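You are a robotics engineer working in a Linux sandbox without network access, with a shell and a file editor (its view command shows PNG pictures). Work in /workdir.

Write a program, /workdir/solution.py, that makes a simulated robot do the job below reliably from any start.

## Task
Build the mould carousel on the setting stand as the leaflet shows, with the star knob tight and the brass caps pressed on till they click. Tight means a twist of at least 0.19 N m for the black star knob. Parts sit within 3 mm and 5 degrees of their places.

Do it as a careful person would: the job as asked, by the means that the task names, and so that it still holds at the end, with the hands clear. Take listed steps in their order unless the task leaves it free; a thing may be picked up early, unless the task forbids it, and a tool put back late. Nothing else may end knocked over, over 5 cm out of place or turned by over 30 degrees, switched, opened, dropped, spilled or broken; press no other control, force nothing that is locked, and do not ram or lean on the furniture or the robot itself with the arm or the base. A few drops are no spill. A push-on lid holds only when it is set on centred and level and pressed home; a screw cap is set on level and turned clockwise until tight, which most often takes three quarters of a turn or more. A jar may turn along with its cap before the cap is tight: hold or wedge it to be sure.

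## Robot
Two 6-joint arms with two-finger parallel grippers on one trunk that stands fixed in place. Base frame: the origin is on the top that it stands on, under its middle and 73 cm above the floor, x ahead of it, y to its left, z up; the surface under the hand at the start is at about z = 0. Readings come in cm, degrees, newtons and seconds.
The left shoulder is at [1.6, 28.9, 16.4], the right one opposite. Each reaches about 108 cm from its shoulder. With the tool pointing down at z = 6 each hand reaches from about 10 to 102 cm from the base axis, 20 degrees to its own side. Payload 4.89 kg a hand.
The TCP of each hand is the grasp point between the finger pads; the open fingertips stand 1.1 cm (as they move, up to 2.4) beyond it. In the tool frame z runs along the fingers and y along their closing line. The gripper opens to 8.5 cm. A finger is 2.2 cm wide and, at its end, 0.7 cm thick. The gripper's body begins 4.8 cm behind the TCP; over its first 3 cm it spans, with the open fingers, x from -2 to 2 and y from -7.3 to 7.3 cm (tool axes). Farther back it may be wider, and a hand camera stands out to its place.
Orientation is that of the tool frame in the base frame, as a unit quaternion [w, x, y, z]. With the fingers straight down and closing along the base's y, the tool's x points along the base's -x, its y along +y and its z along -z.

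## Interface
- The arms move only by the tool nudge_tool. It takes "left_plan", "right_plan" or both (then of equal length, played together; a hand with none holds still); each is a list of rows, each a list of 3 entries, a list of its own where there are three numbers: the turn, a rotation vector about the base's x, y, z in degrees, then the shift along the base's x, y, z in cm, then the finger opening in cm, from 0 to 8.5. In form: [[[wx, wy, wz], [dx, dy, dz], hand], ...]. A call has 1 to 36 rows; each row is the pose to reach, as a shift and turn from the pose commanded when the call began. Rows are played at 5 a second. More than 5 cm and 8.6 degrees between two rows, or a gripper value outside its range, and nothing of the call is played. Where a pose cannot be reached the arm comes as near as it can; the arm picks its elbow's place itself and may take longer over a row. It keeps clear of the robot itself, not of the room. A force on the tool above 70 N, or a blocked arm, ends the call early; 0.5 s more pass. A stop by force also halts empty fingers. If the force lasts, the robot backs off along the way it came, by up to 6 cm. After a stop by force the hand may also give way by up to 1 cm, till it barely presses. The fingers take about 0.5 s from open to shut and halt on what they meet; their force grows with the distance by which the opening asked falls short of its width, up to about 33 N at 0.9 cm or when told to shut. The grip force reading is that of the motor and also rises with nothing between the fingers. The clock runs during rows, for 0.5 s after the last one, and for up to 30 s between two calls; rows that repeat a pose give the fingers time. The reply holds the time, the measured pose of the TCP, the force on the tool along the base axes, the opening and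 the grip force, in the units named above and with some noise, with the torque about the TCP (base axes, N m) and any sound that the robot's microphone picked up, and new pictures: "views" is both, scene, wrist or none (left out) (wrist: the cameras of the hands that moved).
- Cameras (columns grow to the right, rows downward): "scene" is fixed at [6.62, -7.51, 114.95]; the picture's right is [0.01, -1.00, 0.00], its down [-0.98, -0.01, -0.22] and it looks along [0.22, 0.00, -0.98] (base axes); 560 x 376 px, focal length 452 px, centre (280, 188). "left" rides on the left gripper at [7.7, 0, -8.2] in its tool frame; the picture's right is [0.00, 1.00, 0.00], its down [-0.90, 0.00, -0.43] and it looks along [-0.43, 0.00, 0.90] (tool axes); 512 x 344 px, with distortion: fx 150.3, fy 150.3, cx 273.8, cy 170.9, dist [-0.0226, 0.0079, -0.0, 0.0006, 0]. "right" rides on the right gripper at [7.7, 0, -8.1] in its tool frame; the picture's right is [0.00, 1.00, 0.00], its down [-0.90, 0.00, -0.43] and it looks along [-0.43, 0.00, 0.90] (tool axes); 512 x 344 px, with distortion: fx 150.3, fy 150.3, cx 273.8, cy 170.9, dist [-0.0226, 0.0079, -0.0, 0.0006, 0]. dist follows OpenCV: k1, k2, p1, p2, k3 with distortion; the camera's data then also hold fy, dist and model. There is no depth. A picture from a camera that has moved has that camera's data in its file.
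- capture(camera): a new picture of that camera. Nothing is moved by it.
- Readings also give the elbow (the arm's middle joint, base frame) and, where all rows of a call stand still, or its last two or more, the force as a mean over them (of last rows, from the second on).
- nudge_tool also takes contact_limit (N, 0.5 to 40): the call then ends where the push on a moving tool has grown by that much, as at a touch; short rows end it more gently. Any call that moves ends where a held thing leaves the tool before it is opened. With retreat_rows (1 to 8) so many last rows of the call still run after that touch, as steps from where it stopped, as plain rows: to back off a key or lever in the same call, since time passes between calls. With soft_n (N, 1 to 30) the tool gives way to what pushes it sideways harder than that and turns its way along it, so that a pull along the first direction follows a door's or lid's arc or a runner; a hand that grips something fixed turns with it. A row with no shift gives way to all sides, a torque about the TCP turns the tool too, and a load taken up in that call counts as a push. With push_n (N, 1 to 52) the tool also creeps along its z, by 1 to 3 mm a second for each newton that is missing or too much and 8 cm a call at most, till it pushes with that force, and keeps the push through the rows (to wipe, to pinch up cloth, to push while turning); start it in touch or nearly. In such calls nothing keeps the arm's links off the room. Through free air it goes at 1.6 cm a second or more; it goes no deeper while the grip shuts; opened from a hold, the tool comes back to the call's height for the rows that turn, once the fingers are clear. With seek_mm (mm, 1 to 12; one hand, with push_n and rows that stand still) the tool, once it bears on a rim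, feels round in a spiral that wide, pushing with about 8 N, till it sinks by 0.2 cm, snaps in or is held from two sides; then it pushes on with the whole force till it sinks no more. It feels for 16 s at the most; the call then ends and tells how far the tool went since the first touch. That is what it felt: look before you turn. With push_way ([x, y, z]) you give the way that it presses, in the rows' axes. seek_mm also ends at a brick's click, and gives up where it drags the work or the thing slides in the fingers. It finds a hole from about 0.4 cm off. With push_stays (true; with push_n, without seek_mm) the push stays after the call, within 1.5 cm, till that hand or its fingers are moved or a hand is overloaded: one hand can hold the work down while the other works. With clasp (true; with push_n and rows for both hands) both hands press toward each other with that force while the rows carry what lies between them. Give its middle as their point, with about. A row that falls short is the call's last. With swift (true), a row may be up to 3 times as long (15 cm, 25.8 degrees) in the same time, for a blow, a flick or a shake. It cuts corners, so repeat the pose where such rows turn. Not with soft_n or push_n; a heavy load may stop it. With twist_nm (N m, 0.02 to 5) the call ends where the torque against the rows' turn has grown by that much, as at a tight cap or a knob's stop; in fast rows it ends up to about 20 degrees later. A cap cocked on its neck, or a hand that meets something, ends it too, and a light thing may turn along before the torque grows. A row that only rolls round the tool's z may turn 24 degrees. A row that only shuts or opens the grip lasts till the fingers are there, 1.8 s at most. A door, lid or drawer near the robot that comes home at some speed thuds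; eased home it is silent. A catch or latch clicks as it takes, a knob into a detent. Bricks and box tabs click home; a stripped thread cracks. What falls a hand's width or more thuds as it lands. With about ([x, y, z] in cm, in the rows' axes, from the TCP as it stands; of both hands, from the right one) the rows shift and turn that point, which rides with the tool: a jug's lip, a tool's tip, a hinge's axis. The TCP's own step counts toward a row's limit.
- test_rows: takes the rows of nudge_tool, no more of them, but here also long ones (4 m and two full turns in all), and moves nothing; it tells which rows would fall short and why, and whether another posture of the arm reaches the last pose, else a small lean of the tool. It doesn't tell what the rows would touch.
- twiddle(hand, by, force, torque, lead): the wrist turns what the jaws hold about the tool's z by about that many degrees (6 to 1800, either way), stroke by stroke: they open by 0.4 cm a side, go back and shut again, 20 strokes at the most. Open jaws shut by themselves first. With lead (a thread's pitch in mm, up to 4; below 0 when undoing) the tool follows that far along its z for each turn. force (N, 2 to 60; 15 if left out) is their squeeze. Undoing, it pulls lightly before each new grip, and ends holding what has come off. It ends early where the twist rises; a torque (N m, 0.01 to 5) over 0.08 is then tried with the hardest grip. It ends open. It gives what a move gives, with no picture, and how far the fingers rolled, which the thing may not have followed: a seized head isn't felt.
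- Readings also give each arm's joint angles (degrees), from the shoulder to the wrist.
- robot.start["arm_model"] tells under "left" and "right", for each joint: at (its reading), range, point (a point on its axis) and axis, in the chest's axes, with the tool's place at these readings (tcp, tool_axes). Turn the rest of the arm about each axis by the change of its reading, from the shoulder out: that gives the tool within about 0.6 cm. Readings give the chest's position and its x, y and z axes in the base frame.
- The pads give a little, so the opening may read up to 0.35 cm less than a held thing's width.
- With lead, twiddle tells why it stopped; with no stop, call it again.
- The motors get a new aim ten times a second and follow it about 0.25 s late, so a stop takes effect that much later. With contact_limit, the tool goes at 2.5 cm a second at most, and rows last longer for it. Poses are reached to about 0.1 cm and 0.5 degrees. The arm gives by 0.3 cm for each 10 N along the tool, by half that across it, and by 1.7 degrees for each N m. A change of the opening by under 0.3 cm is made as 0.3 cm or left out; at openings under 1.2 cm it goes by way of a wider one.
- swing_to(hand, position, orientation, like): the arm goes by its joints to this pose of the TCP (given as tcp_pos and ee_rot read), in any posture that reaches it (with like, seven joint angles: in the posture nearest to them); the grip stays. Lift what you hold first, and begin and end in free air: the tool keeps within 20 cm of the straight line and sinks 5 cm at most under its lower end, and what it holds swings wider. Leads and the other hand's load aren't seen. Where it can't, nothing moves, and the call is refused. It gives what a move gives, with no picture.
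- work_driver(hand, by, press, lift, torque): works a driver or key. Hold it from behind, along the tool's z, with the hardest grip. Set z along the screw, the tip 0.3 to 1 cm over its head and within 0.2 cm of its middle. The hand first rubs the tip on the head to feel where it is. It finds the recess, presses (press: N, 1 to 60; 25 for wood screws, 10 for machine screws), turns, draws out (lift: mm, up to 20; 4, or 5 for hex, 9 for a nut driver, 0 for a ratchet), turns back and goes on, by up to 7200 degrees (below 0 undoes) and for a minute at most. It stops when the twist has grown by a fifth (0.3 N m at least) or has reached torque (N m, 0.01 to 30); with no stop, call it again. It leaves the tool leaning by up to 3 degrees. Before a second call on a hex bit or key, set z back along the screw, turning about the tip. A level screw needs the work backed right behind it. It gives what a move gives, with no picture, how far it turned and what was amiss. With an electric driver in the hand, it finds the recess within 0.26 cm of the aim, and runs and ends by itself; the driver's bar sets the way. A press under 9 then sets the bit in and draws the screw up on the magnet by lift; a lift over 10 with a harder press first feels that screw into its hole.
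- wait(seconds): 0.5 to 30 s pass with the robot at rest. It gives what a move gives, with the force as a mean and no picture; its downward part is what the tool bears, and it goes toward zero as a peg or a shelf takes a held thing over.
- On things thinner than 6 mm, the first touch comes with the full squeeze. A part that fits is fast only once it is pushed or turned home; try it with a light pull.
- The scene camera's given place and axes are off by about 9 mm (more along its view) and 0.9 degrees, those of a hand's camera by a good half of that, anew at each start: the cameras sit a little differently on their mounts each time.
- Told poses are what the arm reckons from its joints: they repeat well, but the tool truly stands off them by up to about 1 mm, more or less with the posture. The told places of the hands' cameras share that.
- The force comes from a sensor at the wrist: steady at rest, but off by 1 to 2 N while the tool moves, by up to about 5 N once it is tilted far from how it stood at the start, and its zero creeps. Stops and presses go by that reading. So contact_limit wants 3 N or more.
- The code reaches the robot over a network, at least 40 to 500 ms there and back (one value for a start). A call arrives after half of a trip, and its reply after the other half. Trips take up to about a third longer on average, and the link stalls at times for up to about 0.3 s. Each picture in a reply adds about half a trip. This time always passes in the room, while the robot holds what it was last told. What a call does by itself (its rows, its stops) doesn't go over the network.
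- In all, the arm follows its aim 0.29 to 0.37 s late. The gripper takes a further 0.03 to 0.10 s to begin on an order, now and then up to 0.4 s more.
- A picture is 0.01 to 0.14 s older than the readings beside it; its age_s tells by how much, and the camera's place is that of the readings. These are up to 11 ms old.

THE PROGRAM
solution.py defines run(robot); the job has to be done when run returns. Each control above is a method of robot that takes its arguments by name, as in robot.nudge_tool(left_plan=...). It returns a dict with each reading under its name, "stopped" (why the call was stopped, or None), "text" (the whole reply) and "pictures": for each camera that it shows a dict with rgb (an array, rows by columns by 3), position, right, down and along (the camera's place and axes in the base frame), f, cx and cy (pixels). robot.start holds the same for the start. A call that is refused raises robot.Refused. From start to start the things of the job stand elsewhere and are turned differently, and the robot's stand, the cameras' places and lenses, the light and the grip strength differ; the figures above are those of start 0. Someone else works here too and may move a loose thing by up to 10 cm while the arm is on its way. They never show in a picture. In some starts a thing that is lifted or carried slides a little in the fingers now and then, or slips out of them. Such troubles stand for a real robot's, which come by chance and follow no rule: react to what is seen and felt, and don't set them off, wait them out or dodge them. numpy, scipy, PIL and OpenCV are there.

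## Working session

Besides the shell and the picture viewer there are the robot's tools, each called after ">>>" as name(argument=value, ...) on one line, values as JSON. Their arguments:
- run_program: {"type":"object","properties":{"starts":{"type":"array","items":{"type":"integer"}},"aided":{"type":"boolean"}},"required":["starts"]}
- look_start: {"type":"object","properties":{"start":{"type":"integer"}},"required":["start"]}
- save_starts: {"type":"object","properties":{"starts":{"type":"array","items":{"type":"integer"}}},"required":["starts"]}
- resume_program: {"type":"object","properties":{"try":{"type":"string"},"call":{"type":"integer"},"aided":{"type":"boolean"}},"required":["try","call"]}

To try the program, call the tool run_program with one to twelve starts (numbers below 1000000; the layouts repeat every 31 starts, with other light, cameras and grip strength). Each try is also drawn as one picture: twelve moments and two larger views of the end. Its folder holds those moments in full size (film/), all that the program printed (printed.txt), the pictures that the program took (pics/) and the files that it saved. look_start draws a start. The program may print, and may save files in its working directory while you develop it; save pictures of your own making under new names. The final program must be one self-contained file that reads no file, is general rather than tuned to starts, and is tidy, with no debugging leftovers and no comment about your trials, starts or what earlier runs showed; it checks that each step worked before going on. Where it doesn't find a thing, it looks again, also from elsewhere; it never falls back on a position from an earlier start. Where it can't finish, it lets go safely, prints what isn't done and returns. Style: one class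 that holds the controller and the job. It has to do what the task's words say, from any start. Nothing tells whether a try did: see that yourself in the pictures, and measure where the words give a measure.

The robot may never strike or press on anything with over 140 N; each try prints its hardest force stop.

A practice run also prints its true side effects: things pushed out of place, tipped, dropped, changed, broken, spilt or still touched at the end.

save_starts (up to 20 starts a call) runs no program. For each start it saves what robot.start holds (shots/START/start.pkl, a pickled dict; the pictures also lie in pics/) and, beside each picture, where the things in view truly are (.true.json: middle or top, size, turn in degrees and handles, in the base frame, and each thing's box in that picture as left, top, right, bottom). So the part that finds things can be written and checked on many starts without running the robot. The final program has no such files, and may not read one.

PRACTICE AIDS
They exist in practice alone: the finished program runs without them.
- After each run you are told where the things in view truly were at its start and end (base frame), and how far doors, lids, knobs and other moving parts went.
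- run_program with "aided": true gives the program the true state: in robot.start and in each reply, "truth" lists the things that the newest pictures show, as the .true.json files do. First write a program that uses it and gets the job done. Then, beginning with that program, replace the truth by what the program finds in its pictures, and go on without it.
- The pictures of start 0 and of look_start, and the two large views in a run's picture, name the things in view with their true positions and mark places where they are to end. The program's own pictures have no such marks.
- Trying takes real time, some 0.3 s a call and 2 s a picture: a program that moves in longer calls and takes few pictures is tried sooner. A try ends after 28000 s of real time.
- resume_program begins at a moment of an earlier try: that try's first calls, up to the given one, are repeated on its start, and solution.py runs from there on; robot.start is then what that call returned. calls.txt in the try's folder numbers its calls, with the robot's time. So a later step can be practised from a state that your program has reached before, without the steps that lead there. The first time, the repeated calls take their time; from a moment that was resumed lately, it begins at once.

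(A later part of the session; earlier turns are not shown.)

```bash
cd /workdir && python3 lg.py 051_start3 a 94:136 | cut -c1-260 | grep -v "^  n"; python3 lg.py 051_start1 a 145:280 | grep -E "hardest|70 N|force|leant|  n " | cut -c1-260
```

```text
94 270s r nudg 2 {} [34.14  2.63 20.07] [ 0.   0.1 -0.7] [ 0.03 -0.02 -0.02] 5.24 stops so far: 1, the hardest at 70 N
95 272s r nudg 3 {} [34.12  2.59 23.03] [ 0.1 -0.6 -0.6] [ 0.15 -0.01 -0.02] 5.24 stops so far: 1, the hardest at 70 N
96 276s r nudg 20 {} [34.14  2.71 22.99] [ 0.1 -1.  -0.5] [ 0.18 -0.01 -0.02] 5.24 stops so far: 1, the hardest at 70 N
97 278s r nudg 1 {} [34.12  2.61 22.99] [ 0.2 -0.4  0. ] [ 0.11  0.   -0.02] 5.24 stops so far: 1, the hardest at 70 N
99 283s r nudg 17 {} [34.07  2.63 22.97] [ 0.  -0.4 -0.3] [ 0.1  -0.02 -0.04] 5.24 stops so far: 1, the hardest at 70 N
101 288s r nudg 17 {} [34.07  2.63 23.01] [ 0.4 -0.5 -0.4] [ 0.11  0.05 -0.01] 5.24 stops so far: 1, the hardest at 70 N
103 320s r nudg 20 {} [33.71  2.87 22.96] [ 0.  -0.5 -0.6] [ 0.13 -0.02 -0.02] 5.24 stops so far: 1, the hardest at 70 N
104 324s r nudg 12 {} [33.47  2.8  23.01] [-0.1 -0.8  0.3] [ 0.17 -0.01 -0.02] 5.24 stops so far: 1, the hardest at 70 N
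106 329s r nudg 17 {} [33.38  2.89 23.01] [-0.2 -0.4  0.2] [ 0.11 -0.05  0.  ] 5.24 stops so far: 1, the hardest at 70 N
108 334s r nudg 17 {} [33.47  2.9  23.02] [ 0.  -0.8 -0.2] [ 0.15 -0.03  0.01] 5.24 stops so far: 1, the hardest at 70 N
110 364s r nudg 12 {} [31.25 13.68 15.8 ] [-1.1  1.3 -1.3] [-0.16 -0.13  0.02] 5.62 stops so far: 1, the hardest at 70 N
111 370s r nudg 26 {'contact_limit': 5} [32.84  6.16 10.  ] [-1.   1.5 -1.5] [-0.17 -0.14 -0.01] 5.62 stops so far: 1, the hardest at 70 N
112 372s r nudg 2 {} [32.84  6.21 10.  ] [-0.4  3.2 -1.6] [-0.21 -0.13  0.02] 3.99 stops so far: 1, the hardest at 70 N
113 374s r nudg 6 {} [31.23 13.64 15.84] [-1.1  1.2 -8.4] [-0.06 -0.13  0.01] 3.95 stops so far: 1, the hardest at 70 N
114 377s r nudg 8 {} [25.98 18.29 12.73] [-0.1 -0.3 -6.8] [ 0.08 -0.03 -0.02] 3.95 stops so far: 1, the hardest at 70 N
115 384s r nudg 31 {'contact_limit': 5} [25.99 18.32  4.22] [ 0.2 -0.2 -4.2] [ 0.21  0.12 -0.03] 3.95 stops so far: 1, the hardest at 70 N
116 386s r nudg 2 {} [26.08 18.31  4.09] [-0.2 -0.7  0.3] [ 0.15 -0.04 -0.01] 5.24 stops so far: 1, the hardest at 70 N
117 388s r nudg 5 {} [26.02 18.25 12.67] [ 0.2 -0.1 -1.3] [ 0.04  0.03 -0.02] 5.24 stops so far: 1, the hardest at 70 N
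118 390s r nudg 2 {} [25.97 18.34 12.73] [ 0.3 -0.2 -0.4] [ 0.07  0.02 -0.02] 5.62 stops so far: 1, the hardest at 70 N
120 392s r nudg 2 {} [26.08 18.32 12.82] [-0.2 -0.3 -0.8] [ 0.09 -0.04  0.  ] 5.62 stops so far: 1, the hardest at 70 N
121 399s r nudg 31 {'contact_limit': 5} [26.11 18.25  4.14] [ 0.6 -0.8  0.4] [0.15 0.07 0.  ] 5.62 stops so far: 1, the hardest at 70 N
122 401s r nudg 2 {} [26.08 18.26  4.15] [-1.7 -0.1  1. ] [-0.02 -0.03  0.01] 3.99 stops so far: 1, the hardest at 70 N
124 404s r nudg 6 {} [26.11 18.26 12.7 ] [ 0.2 -0.1 -7. ] [ 0.06  0.01 -0.02] 3.99 stops so far: 1, the hardest at 70 N
125 408s r nudg 13 {} [35.73 -1.01 19.85] [ 0.3 -0.1 -6.9] [0.06 0.04 0.  ] 3.99 stops so far: 1, the hardest at 70 N
126 409s r nudg 3 {} [35.72 -0.99 19.85] [ 0.2 -0.2 -6.9] [0.07 0.03 0.01] 3.99 stops so far: 1, the hardest at 70 N
128 411s r nudg 2 {} [35.9  -1.   18.11] [-0.2 -0.3 -6.6] [ 0.08 -0.08  0.01] 3.99 stops so far: 1, the hardest at 70 N
129 412s r nudg 2 {} [35.78 -1.09 18.09] [-0.2 -0.3 -7.1] [ 0.08 -0.07  0.  ] 3.99 stops so far: 1, the hardest at 70 N
130 414s r nudg 2 {} [35.81 -0.99 18.11] [ 0.4 -0.2 -6.2] [0.07 0.04 0.  ] 3.99 stops so far: 1, the hardest at 70 N
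131 415s r nudg 2 {} [35.79 -1.02 18.03] [-0.2  0.6 -6.4] [-0.03 -0.03  0.01] 3.99 stops so far: 1, the hardest at 70 N
132 423s r nudg 32 {'contact_limit': 5} [35.75 -0.98  9.18] [-0.3 -0.2 -5.1] [ 0.08 -0.04  0.01] 3.99 stops so far: 1, the hardest at 70 N
133 424s r nudg 2 {} [35.76 -0.99  9.08] [-0.2 -0.4 -0.2] [ 0.09 -0.05 -0.01] 5.17 stops so far: 1, the hardest at 70 N
134 426s r nudg 6 {} [35.73 -0.98 19.72] [-0.1 -0.4 -1.1] [ 0.11 -0.02 -0.02] 5.17 stops so far: 1, the hardest at 70 N
  s 2 ('sleeve', None) 135
136 431s r nudg 18 {} [ 13.5  -28.63  68.38] [ 0.2  0.2 -0.2] [ 0.01  0.   -0.01] 5.17 stops so far: 1, the hardest at 70 N
  n STAGED plate [ 0.05  0.12 15.64]
  n SETBACK staged drop
172 479s r nudg 26 {} [36.51 -6.98 12.39] [ 3.5 -2.6 -0.4] [ 0.23  0.03 -0.19] 5.32 stops so far: 1, the hardest at 74 N  6 : the force on the tool passed its limit at 74 N (the readings are from after the stop)
173 482s r nudg 9 {} [ 40.69 -19.26  10.08] [0.  0.5 0.2] [-0.06  0.03 -0.01] 5.28 stops so far: 1, the hardest at 74 N
175 488s r nudg 20 {} [ 13.51 -28.62  68.46] [ 0.4 -0.4  0.1] [ 0.1   0.06 -0.02] 5.28 stops so far: 1, the hardest at 74 N
176 493s l nudg 24 {} [ 22.31 -14.44  10.01] [0.2 0.3 0.1] [-0.03  0.03  0.02] 8.53 stops so far: 1, the hardest at 74 N
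178 497s l nudg 11 {} [56.03  6.23 20.99] [-0.1  0.1 -0.5] [-0.01 -0.02  0.01] 8.53 stops so far: 1, the hardest at 74 N
180 503s l nudg 19 {} [13.4  28.57 68.41] [ 0.1  0.1 -0.3] [-0.01  0.02  0.02] 8.53 stops so far: 1, the hardest at 74 N
181 508s r nudg 19 {} [ 56.   -17.7   21.03] [ 0.3 -0.2  1. ] [ 0.05  0.05 -0.01] 5.28 stops so far: 1, the hardest at 74 N
183 514s r nudg 20 {} [27.69  6.52 21.04] [-0.3 -0.3  0.3] [ 0.07 -0.04 -0.03] 5.28 stops so far: 1, the hardest at 74 N
184 517s r nudg 10 {} [11.56  9.79 20.98] [-0.2  0.3  0.3] [-0.03  0.   -0.01] 5.28 stops so far: 1, the hardest at 74 N
186 523s r nudg 20 {} [27.71 27.2  22.06] [-0.5 -0.2  0.4] [ 0.04 -0.06 -0.01] 5.28 stops so far: 1, the hardest at 74 N
187 525s r nudg 6 {} [31.95 30.26 21.  ] [-0.5 -0.2  0.3] [ 0.04 -0.06 -0.01] 5.28 stops so far: 1, the hardest at 74 N
189 533s r nudg 27 {} [ 13.5  -28.64  68.42] [0.3 0.4 0.1] [-0.04  0.06 -0.02] 5.28 stops so far: 1, the hardest at 74 N
190 538s l nudg 20 {} [ 21.93 -10.24  31.52] [0.1 0.4 0.1] [-0.06  0.03  0.02] 8.53 stops so far: 1, the hardest at 74 N
191 540s l nudg 5 {} [ 11.5  -14.21  20.99] [0.4 0.2 0.3] [-0.02  0.06  0.02] 8.53 stops so far: 1, the hardest at 74 N
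193 546s l nudg 17 {} [56.07 30.25 21.02] [-0.4 -0.2 -0.1] [ 0.02 -0.07  0.01] 8.53 stops so far: 1, the hardest at 74 N
195 553s l nudg 26 {} [ 26.99 -41.71  20.96] [0.6 0.3 0.4] [-0.03  0.1   0.01] 8.53 stops so far: 1, the hardest at 74 N
197 562s l nudg 33 {} [13.47 28.56 68.47] [ 0.  -0.2  0.6] [0.04 0.01 0.01] 8.53 stops so far: 1, the hardest at 74 N
198 569s r nudg 28 {} [24.96 30.26 21.01] [-0.1 -0.4  0.5] [0.08 0.   0.01] 5.28 stops so far: 1, the hardest at 74 N
200 576s r nudg 24 {} [ 53.93 -11.41  21.77] [-0.6  0.   0.2] [ 0.01 -0.07  0.01] 5.28 stops so far: 1, the hardest at 74 N
201 579s r nudg 12 {} [ 56.05 -31.75  21.02] [-0.3  0.2  0.2] [-0.01 -0.02  0.  ] 5.28 stops so far: 1, the hardest at 74 N
203 585s r nudg 19 {} [ 13.41 -28.61  68.43] [0.  0.2 0.1] [-0.01  0.01  0.  ] 5.28 stops so far: 1, the hardest at 74 N
204 593s l nudg 32 {} [ 25.01 -41.75  20.98] [0.2 0.4 0.7] [-0.06  0.04  0.01] 8.53 stops so far: 1, the hardest at 74 N
  n SETBACK no loose plate is to be seen
206 598s l nudg 13 {} [35.72 -0.83 22.99] [-0.1 -0.2  0.5] [ 0.03 -0.01  0.  ] 8.53 stops so far: 1, the hardest at 74 N
208 602s l nudg 17 {} [35.84 -0.9  22.99] [-0.4  0.1  0.2] [-0.02 -0.05  0.02] 8.53 stops so far: 1, the hardest at 74 N
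210 607s l nudg 17 {} [35.85 -0.91 23.05] [-0.3  0.1  0.1] [-0.01 -0.04  0.02] 8.53 stops so far: 1, the hardest at 74 N
212 636s l nudg 20 {} [42.74 -2.61 23.24] [-0.9  0.6 -0.1] [-0.09 -0.12  0.02] 8.53 stops so far: 1, the hardest at 74 N
213 640s l nudg 12 {} [46.58 -3.22 22.92] [-0.4 -0.2  0.2] [ 0.02 -0.06  0.02] 8.53 stops so far: 1, the hardest at 74 N
215 644s l nudg 17 {} [46.58 -3.19 23.04] [-0.5  0.2 -0.1] [-0.02 -0.07  0.01] 8.53 stops so far: 1, the hardest at 74 N
217 649s l nudg 17 {} [46.61 -3.27 23.01] [-0.2  0.5  0.5] [-0.07 -0.03  0.01] 8.53 stops so far: 1, the hardest at 74 N
  n plate [46.57 -3.24  2.36] [ 0.24 -0.04  0.97]
219 676s l nudg 18 {} [13.5  28.59 68.4 ] [-0.3 -0.3  0.5] [ 0.05 -0.02  0.01] 8.53 stops so far: 1, the hardest at 74 N
220 681s r nudg 19 {} [49.84 -3.79 15.73] [-0.3  1.   1.2] [-0.12 -0.07  0.04] 5.56 stops so far: 1, the hardest at 74 N
221 687s r nudg 26 {'contact_limit': 5} [47.59 -3.41  6.4 ] [-0.2  0.7  0.7] [-0.07 -0.04  0.03] 5.56 stops so far: 1, the hardest at 74 N
222 688s r nudg 2 {} [47.58 -3.43  6.43] [-1.  -0.5  2.3] [-0.1  -0.11  0.  ] 4.07 stops so far: 1, the hardest at 74 N
223 691s r nudg 6 {} [49.86 -3.78 15.72] [-0.9  0.5 -5.7] [-0.05 -0.19  0.  ] 4.07 stops so far: 1, the hardest at 74 N
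224 696s r nudg 19 {} [19.98 15.19 12.79] [-0.3  0.1 -5.5] [ 0.01 -0.01 -0.01] 4.07 stops so far: 1, the hardest at 74 N
225 703s r nudg 31 {'contact_limit': 5} [19.99 15.24  4.27] [-0.4  0.1 -5.2] [-0.02 -0.12  0.  ] 4.07 stops so far: 1, the hardest at 74 N  31 : the force on the tool changed 
226 705s r nudg 2 {} [19.99 15.24  4.28] [-0.6  0.5  0.2] [-0.06 -0.07  0.  ] 5.24 stops so far: 1, the hardest at 74 N
227 707s r nudg 5 {} [19.99 15.22 12.93] [-0.6  0.4  0.2] [-0.04 -0.06  0.  ] 5.24 stops so far: 1, the hardest at 74 N
228 708s r nudg 2 {} [19.97 15.21 12.69] [-0.9  0.1  0.2] [ 0.01 -0.11  0.  ] 5.64 stops so far: 1, the hardest at 74 N
230 710s r nudg 2 {} [20.09 15.26 12.78] [-0.3  0.5  0.2] [-0.06 -0.02 -0.01] 5.64 stops so far: 1, the hardest at 74 N
231 718s r nudg 31 {'contact_limit': 5} [20.1  15.31  4.17] [-0.5  0.4  0.6] [-0.03 -0.06  0.  ] 5.64 stops so far: 1, the hardest at 74 N
232 719s r nudg 2 {} [20.08 15.31  4.19] [-1.3  0.2  1.2] [-0.1  -0.11  0.02] 4.07 stops so far: 1, the hardest at 74 N
234 722s r nudg 6 {} [20.12 15.28 12.77] [-0.6  0.5 -6.5] [-0.03 -0.05 -0.01] 4.07 stops so far: 1, the hardest at 74 N
235 725s r nudg 13 {} [35.8  -0.91 19.81] [-0.8  0.4 -6.1] [-0.04 -0.08 -0.01] 4.07 stops so far: 1, the hardest at 74 N
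236 727s r nudg 3 {} [35.79 -0.89 19.81] [-0.6  0.1 -6. ] [-0.01 -0.06 -0.01] 4.07 stops so far: 1, the hardest at 74 N
  n slip plate -0.02 [0.   0.   4.19] -0.04
238 729s r nudg 2 {} [35.82 -0.99 18.18] [-0.3  0.1 -5.4] [ 0.01 -0.03  0.  ] 4.07 stops so far: 1, the hardest at 74 N
239 730s r nudg 2 {} [35.83 -0.91 18.08] [-0.4  0.4 -5.6] [-0.03 -0.02  0.  ] 4.07 stops so far: 1, the hardest at 74 N
240 731s r nudg 2 {} [35.73 -0.94 18.16] [-0.5  0.6 -5.9] [-0.06 -0.05  0.  ] 4.07 stops so far: 1, the hardest at 74 N
241 732s r nudg 2 {} [35.84 -0.91 18.16] [-0.4  0.1 -5.7] [ 0.01 -0.04  0.  ] 4.07 stops so far: 1, the hardest at 74 N
242 738s r nudg 32 {'contact_limit': 5} [35.8  -0.94 10.62] [ 0.   0.5 -5. ] [-0.01 -0.02  0.01] 3.96 stops so far: 1, the hardest at 74 N  25 : the force on the tool changed 
  n down [0.01 0.03 1.43]
243 740s r nudg 13 {'contact_limit': 10} [35.8  -0.94 10.62] [ 0.2  0.7 -4.7] [ 0.01 -0.02  0.02] 3.96 stops so far: 1, the hardest at 74 N  6 : the force on the tool changed 
  n down [-0.    0.03  1.43]
244 746s r nudg 3 {'push_n': 9, 'seek_mm': 4} [35.79 -0.98 10.61] [ 0.7  1.6 -4.8] [ 0.03 -0.13 -0.01] 3.96  touch: [-0.01, -0.04, -0.01] stops so far: 1, the hardest at 74 N  3 : it sank and bears again
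  n seek [0.   0.03 1.42]
245 754s r nudg 3 {'push_n': 9, 'seek_mm': 4} [35.81 -0.93 10.58] [ 1.1  0.2 -4.4] [ 0.07 -0.15  0.02] 3.96  touch: [0.01, 0.03, -0.02] stops so far: 1, the hardest at 74 N  3 : it sank and bears again
  n seek [-0.02  0.03  1.39]
246 756s r nudg 8 {'push_n': 5, 'twist_nm': 0.15} [35.82 -0.92 10.56] [ 0.   0.7 -2.2] [-0.01 -0.01 -0.04] 3.96 stops so far: 1, the hardest at 74 N
  n index [35.76 -0.92  6.37]
247 763s r nudg 16 {'push_n': 5, 'twist_nm': 0.15} [35.82 -0.95 10.58] [ 0.2  0.4 -2.1] [-0.04 -0.02  0.07] 3.96 stops so far: 1, the hardest at 74 N
  n index [35.78 -0.94  6.39]
248 771s r nudg 26 {'push_n': 5, 'twist_nm': 0.15} [35.82 -0.93  9.91] [-0.6  0.5 -5.8] [-0.06 -0.06  0.  ] 3.96 stops so far: 1, the hardest at 74 N
  n index [35.76 -0.94  5.72]
249 773s r nudg 36 {'push_n': 5, 'twist_nm': 0.15} [35.82 -0.95  9.51] [-0.2  0.7 -4.9] [-0.07 -0.13 -0.01] 3.96 stops so far: 1, the hardest at 74 N  8 : the torque grew by the amount asked
  n index [35.79 -0.95  5.32]
250 776s r nudg 12 {'push_n': 7} [35.79 -0.96  9.47] [-1.1  0.5  0.5] [-0.11 -0.09  0.  ] 3.96 stops so far: 1, the hardest at 74 N
251 782s r nudg 3 {'push_n': 9, 'seek_mm': 4} [35.75 -0.89  9.47] [ 0.6  0.5 -4.8] [ 0.03 -0.05  0.01] 3.96  touch: [-0.04, 0.07, 0.0] stops so far: 1, the hardest at 74 N  3 : it sank and bears again
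  n seek [-0.07  0.04  0.28]
252 784s r nudg 8 {'push_n': 5, 'twist_nm': 0.15} [35.76 -0.87  9.46] [ 2.1  0.5 -0.1] [ 0.09 -0.03 -0.03] 3.96 stops so far: 1, the hardest at 74 N
  n index [35.74 -0.88  5.27]
253 788s r nudg 12 {'push_n': 7} [35.77 -0.86  9.46] [ 0.1 -0.3  0.4] [ 0.14  0.03 -0.01] 3.96 stops so far: 1, the hardest at 74 N
254 791s r nudg 16 {'push_n': 5, 'twist_nm': 0.15} [35.75 -0.93  9.46] [ 0.8  0.2 -5.3] [ 0.03  0.   -0.01] 3.96 stops so far: 1, the hardest at 74 N  11 : the torque grew by the amount asked
  n index [35.71 -0.95  5.27]
255 794s r nudg 12 {'push_n': 7} [35.76 -0.93  9.46] [-0.8 -0.7  3.1] [0.07 0.02 0.03] 3.96 stops so far: 1, the hardest at 74 N
256 798s r nudg 26 {'push_n': 5, 'twist_nm': 0.15} [35.77 -0.87  9.47] [ 0.4  1.4 -5.1] [-0.04 -0.02 -0.04] 3.96 stops so far: 1, the hardest at 74 N  13 : the torque grew by the amount asked
  n index [35.75 -0.87  5.28]
257 801s r nudg 12 {'push_n': 7} [35.78 -0.86  9.45] [0.  0.5 0.8] [-0.07  0.08 -0.02] 3.96 stops so far: 1, the hardest at 74 N
258 804s r nudg 36 {'push_n': 5, 'twist_nm': 0.15} [35.76 -0.93  9.46] [ 0.2 -0.3 -4.9] [-0.01 -0.04  0.01] 3.96 stops so far: 1, the hardest at 74 N  12 : the torque grew by the amount asked
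  n index [35.73 -0.93  5.27]
259 808s r nudg 12 {'push_n': 7} [35.76 -0.94  9.45] [-0.4  0.6  0.5] [-0.05 -0.02  0.02] 3.96 stops so far: 1, the hardest at 74 N
260 813s r nudg 12 {'contact_limit': 20} [35.7  -0.95 19.61] [-0.3  0.5 -5.9] [-0.05 -0.02 -0.01] 3.96 stops so far: 1, the hardest at 74 N
  n slip plate 0.29 [0.   0.   4.19] -0.04
262 815s r nudg 2 {} [35.86 -0.93 18.44] [ 0.   0.2 -5.7] [-0.01  0.02  0.  ] 3.96 stops so far: 1, the hardest at 74 N
263 816s r nudg 2 {} [35.85 -0.93 18.44] [-0.3  0.3 -5.6] [-0.02 -0.02  0.  ] 3.96 stops so far: 1, the hardest at 74 N
264 817s r nudg 2 {} [35.72 -0.98 18.44] [ 0.1  0.1 -5.9] [0.02 0.04 0.01] 3.96 stops so far: 1, the hardest at 74 N
265 818s r nudg 2 {} [35.78 -0.86 18.44] [ 0.1  0.  -5.7] [0.02 0.04 0.  ] 3.96 stops so far: 1, the hardest at 74 N
266 822s r nudg 32 {'contact_limit': 5} [35.8  -0.85 16.34] [-0.5  0.2 -5.8] [-0.01 -0.05  0.  ] 3.96 stops so far: 1, the hardest at 74 N  12 : the force on the tool changed 
  n down [-0.01  0.08  6.86]
267 827s r nudg 27 {'contact_limit': 10} [35.81 -0.9  10.61] [ 0.1  0.8 -4.3] [ 0.    0.   -0.01] 3.96 stops so far: 1, the hardest at 74 N  22 : the force on the tool changed 
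  n down [-0.01  0.03  1.13]
268 833s r nudg 3 {'push_n': 9, 'seek_mm': 7} [35.81 -0.94 10.57] [ 0.2  0.5 -4.7] [ 0.02 -0.03  0.05] 3.96  touch: [-0.01, -0.04, -0.03] stops so far: 1, the hardest at 74 N  3 : it sank and bears again
  n seek [0.02 0.05 1.09]
269 836s r nudg 8 {'push_n': 5, 'twist_nm': 0.15} [35.81 -0.92 10.56] [-0.5  0.2  0.6] [-0.03  0.01 -0.03] 3.96 stops so far: 1, the hardest at 74 N
  n index [35.79 -0.9   6.08]
270 842s r nudg 16 {'push_n': 5, 'twist_nm': 0.15} [35.8  -0.95 10.58] [-0.4  0.6 -2.2] [-0.07 -0.09  0.05] 3.96 stops so far: 1, the hardest at 74 N
  n index [35.8 -0.9  6.1]
271 850s r nudg 26 {'push_n': 5, 'twist_nm': 0.15} [35.78 -0.95 10.01] [-0.6  0.1 -6.1] [ 0.01 -0.09  0.01] 3.96 stops so far: 1, the hardest at 74 N
  n index [35.78 -0.92  5.53]
272 852s r nudg 36 {'push_n': 5, 'twist_nm': 0.15} [35.8  -0.97  9.49] [-0.1  0.4 -4.9] [-0.01 -0.1   0.  ] 3.96 stops so far: 1, the hardest at 74 N  7 : the torque grew by the amount asked
  n index [35.81 -0.94  5.01]
273 856s r nudg 12 {'push_n': 7} [35.79 -0.97  9.47] [-1.7  0.1  0.4] [-0.06 -0.16  0.  ] 3.96 stops so far: 1, the hardest at 74 N
274 858s r nudg 2 {} [35.79 -0.98  9.47] [-0.4  0.6  0.8] [-0.09 -0.04  0.  ] 5.24 stops so far: 1, the hardest at 74 N
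275 860s r nudg 6 {} [35.78 -0.99 19.89] [-0.3  0.1 -0.2] [-0.01 -0.03 -0.02] 5.24 stops so far: 1, the hardest at 74 N
  n seen plate right
277 865s r nudg 18 {} [ 13.47 -28.54  68.43] [0.  0.3 0.2] [-0.03  0.04 -0.01] 5.24 stops so far: 1, the hardest at 74 N
```

```bash
cd /workdir && ls && cat mkfinal.sh mk.sh && cat final_tail.py && wc -l src/*.py
```

```text
__pycache__
ba.py
base.py
dev1.py
dev2.py
dev3.py
dev4.py
dev5.py
dev6.py
dev7.py
dev_tail.py
ds.py
dv.py
e1.py
e2.py
e3.py
ed.py
fake.py
final_tail.py
geo.py
kin.py
lg.py
mk.sh
mkfinal.sh
old_solution.py
pics
pv.py
runs
shots
sm.py
solution.py
src
src_v1
src_v2
src_v3
src_v4
start0
t_aim.py
t_aim2.py
t_ba.py
t_ba2.py
t_cl.py
t_cl2.py
t_col.py
t_det.py
t_drop.py
t_feas.py
t_g.py
t_gap.py
t_hv.py
t_knob.py
t_lean.py
t_lie.py
t_mv.py
t_ov.py
t_pl.py
t_pl2.py
t_pl3.py
t_q.py
t_q2.py
t_r13.py
t_r13b.py
t_reg.py
t_room.py
t_self.py
t_self2.py
t_self3.py
t_shape.py
t_w.py
t_w2.py
t_why.py
t_world.py
t_x.py
tmp
why.py
x1.py
x2.py
#!/bin/bash
cat src/*.py final_tail.py | grep -v '^ *self\.note(' > ${1:-solution.py}
#!/bin/bash
cat src/*.py "$@" > solution.py


def run(robot):
    CarouselBuilder(robot).build()
    87 src/a_head.py
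    28 src/b_class.py
   132 src/c_kin.py
   292 src/d_move.py
    96 src/e_pic.py
   322 src/f_see.py
   293 src/g_world.py
   319 src/h_pick.py
   387 src/i_fit.py
  1956 total
```

```bash
cd /workdir && cat src/a_head.py src/b_class.py
```

```text
"""Builds the mould carousel on its setting stand with two arms and their wrist cameras.

Lengths are in cm, forces in N and angles in degrees (joint angles in radians).
Positions are in the base frame unless a name says otherwise.
"""
from collections import Counter, namedtuple
from contextlib import suppress
from functools import cache
from types import SimpleNamespace

import cv2
import numpy as np
from scipy import ndimage
from scipy.optimize import least_squares
from scipy.sparse.csgraph import shortest_path
from scipy.spatial import cKDTree
from scipy.spatial.transform import Rotation

UP, RADIUS = np.array([0.0, 0.0, 1.0]), np.array([0.0, 0.0, 0.0, 1.0])
HANDS = ("left", "right")

# The arms. The left one is the mirror image of the right one.
MIRROR = {"left": np.array([1.0, -1.0, 1.0]), "right": np.ones(3)}
SHOULDER = np.array([6.0, -42.0, 16.4])
UPPER_ARM, FOREARM, WRIST_OFFSET, WRIST_LINK, TOOL_LENGTH = 42.5, 39.2, 13.4, 10.0, 24.2
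JOINT_RANGE = np.radians([[-168.5, 168.5], [-85, 105], [18, 157], [-55, 265], [20, 160], [-172, 172]])
JOINT_LEVERS = np.array([20, 20, 20, 10, 10, 5])
PARKED = np.radians([0, -22, 42, 20, 90, 0])
LENS = np.array([7.7, 0.0, -8.2])
PALM = 4.8
MAST = np.array([[0, 0, 3, 5.5], [0, 0, 9, 5.5], [5, 0, 13, 4.5], [-2, 0, 16, 5], [-5, 0, 26, 5],
                 [-7, 0, 35, 5], [-9, 0, 44, 5], [-11, 0, 53, 5], [-13, 0, 62, 5], [-14, 0, 71, 6],
                 [-13, 0, 84, 13]], float)

# Least gaps that planned poses keep, and the further gap kept on the way.
WALL_MARGIN, THING_MARGIN, ROBOT_MARGIN, ELBOW_MARGIN, FOREARM_MARGIN = 0.9, 0.15, 3.0, 1.4, 1.2
TRAVEL_MARGIN = 1.6
# The robot refuses to bring a hand near an arm's foot, base, shoulder and upper arm. The gap that it
# wants is the sum of one for that link and one for the fingers, the gripper's body or the camera.
LINK_GAPS, HAND_GAPS = np.repeat([4.7, 2.9, 0.5, 4.1], [1, 3, 3, 11]), np.repeat([0, 1.5, -2.0], [36, 2, 2])
UNSURVEYED_HEIGHT = 27.0
LEAFLET_WIDTH, LEAFLET_LENGTH, LEAFLET_SLOPE = 42.0, 31.0, 60.0

# Views that cover the table: hand, x, distance from the side wall (None: by the right arm's foot), yaw.
SURVEY_VIEWS = [("right", 22, 20, -90), ("right", 42, 18, 0), ("right", 58, 20, -30), ("right", 35, 42, 90),
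                ("right", 22, 45, 170), ("left", 50, 88, 0), ("left", 30, 85, 90), ("left", 25, 60, 180),
                ("left", 45, 55, -60), ("left", 25, None, -140)]

# The parts: radius at the foot and at the top, height, radius of the bore, width between the pads,
# height of the fingertips over the foot when held, height of the foot when fitted, and colour.
# A colour is a range of greenness and one of blueness, both as log ratios against the table's tint.
Part = namedtuple("Part", "foot top height bore width hold seat colour")
GREY, GLARE = (-0.25, -0.055, -0.17, 0.17), 240
PARTS = {
    "collar": Part(2.2, 2.14, 1.0, 1.03, 4.4, 0.15, 4.0, (-0.2, 0.05, -2.0, -0.33)),
    "plate": Part(9.33, 9.33, 0.6, 0.0, 4.0, 1.9, 5.0, GREY),
    "sleeve": Part(1.6, 1.56, 3.0, 0.98, 3.2, 1.0, 8.6, (-2.0, -0.14, -3.0, -0.2)),
    "washer": Part(1.9, 1.87, 0.8, 1.02, 3.8, 0.15, 11.6, GREY),
    "knob": Part(2.25, 2.25, 3.2, 0.0, 4.3, 1.2, 12.4, GREY),
    "ring": Part(2.6, 2.55, 0.9, 0.4, 5.2, 0.15, 5.6, (-0.4, 0.05, 0.2, 2.0)),
    "cup": Part(2.3, 1.86, 4.6, 0.38, 4.1, 2.2, 6.5, (-0.11, 0.06, -0.45, -0.12)),
    "cap": Part(1.3, 1.23, 1.4, 0.0, 2.6, 0.25, 11.1, (-0.11, 0.09, -0.7, -0.13)),
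    "stand": Part(9.2, 6.5, 0.65, 0.0, 0.0, 0.0, 0.0, GREY),
}
COUNTS = {"collar": 1, "plate": 1, "sleeve": 1, "washer": 1, "knob": 1, "ring": 5, "cup": 5, "cap": 5}
# The leaflet's steps: a part and the number of its pin on the plate, or None for the spindle.
STEPS = [(kind, pin if count > 1 else None) for kind, count in COUNTS.items() for pin in range(count)]

# How a fallen part may lie. For each tilt: the height of its foot's middle, and of the fingertips that take it.
# A part that has no tilt of 180 is the same either way up.
FALLEN = {"collar": {90: (2.2, 0.6)}, "sleeve": {90: (1.6, 0.3)}, "washer": {90: (1.9, 0.3)},
          "knob": {60: (1.1, 0.85), 90: (2.0, 0.6), 180: (3.2, 0.2)}, "ring": {90: (2.6, 1.0)},
          "cup": {95.5: (2.29, 0.8), 180: (4.6, 2.2)}, "cap": {90: (1.3, 0.15), 180: (1.4, 0.25)}}
HUB_RADIUS, HUB_HEIGHT = 2.0, 3.6
PIN_CIRCLE, PIN_RADIUS, PIN_HEIGHT = 6.6, 0.3, 7.0
INDEX_CIRCLE, INDEX_TOP = 3.5, 6.1
DISC_RADIUS, DISC_TOP, SPINDLE_RADIUS, SPINDLE_TOP, STUD_RADIUS, STUD_TOP = 4.46, 4.0, 0.9, 11.9, 0.4, 13.15
KNOB_DIP, KNOB_RIM, KNOB_UNDERSIDE, KNOB_HUB, CAP_RIM, CAP_SOCKET = 0.38, 2.98, 1.8, 1.3, 1.26, 0.39
FINGER_HALF_WIDTH, FINGER_GAP = 1.1, 0.8
CLEAR_RADIUS, HOVER, OVER_PLATE = 13.5, 2.5, 23.0
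THREAD_PITCH, KNOB_TWIST = 0.125, 0.28
PITCHES, TURNING_PITCHES = (0, -15, 15, -30, 30, -45, 45), np.arange(-40, 71, 5)
FIFTHS = np.arange(5) * 72.0

# An outline's points lie on the top edge, the bottom edge, a mark on either face (such as a bore), or a flank.
TOP_EDGE, BOTTOM_EDGE, MARK, UNDER_MARK, FLANK = range(5)


class Setback(Exception):
    """A step did not work; the message says what was seen or felt."""


class CarouselBuilder:
    """The controller of both arms and the job itself."""

    def __init__(self, robot):
        self.robot = robot
        self.readings = robot.start
        self.random = np.random.default_rng(0)
        self.opening = {hand: 8.5 for hand in HANDS}
        self.mount = {camera: np.zeros(6) for camera in HANDS}
        self.table_tint = {}
        self.back_wall = self.side_wall = None
        self.leaflet = self.clutter = self.stand = None
        self.unseen = self.unseen_origin = self.fixtures = None
        self.overlooked = set()
        self.spindle = {}
        self.last_seen = self.trying = None
        self.failed_poses, self.blocked_spots, self.misfits = [], [], []
        self.leeway = 0.0
        self.loose = []
        self.fitted = []
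        self.held = None
        self.clicked = False
        self.twist_zero = 0.0
```

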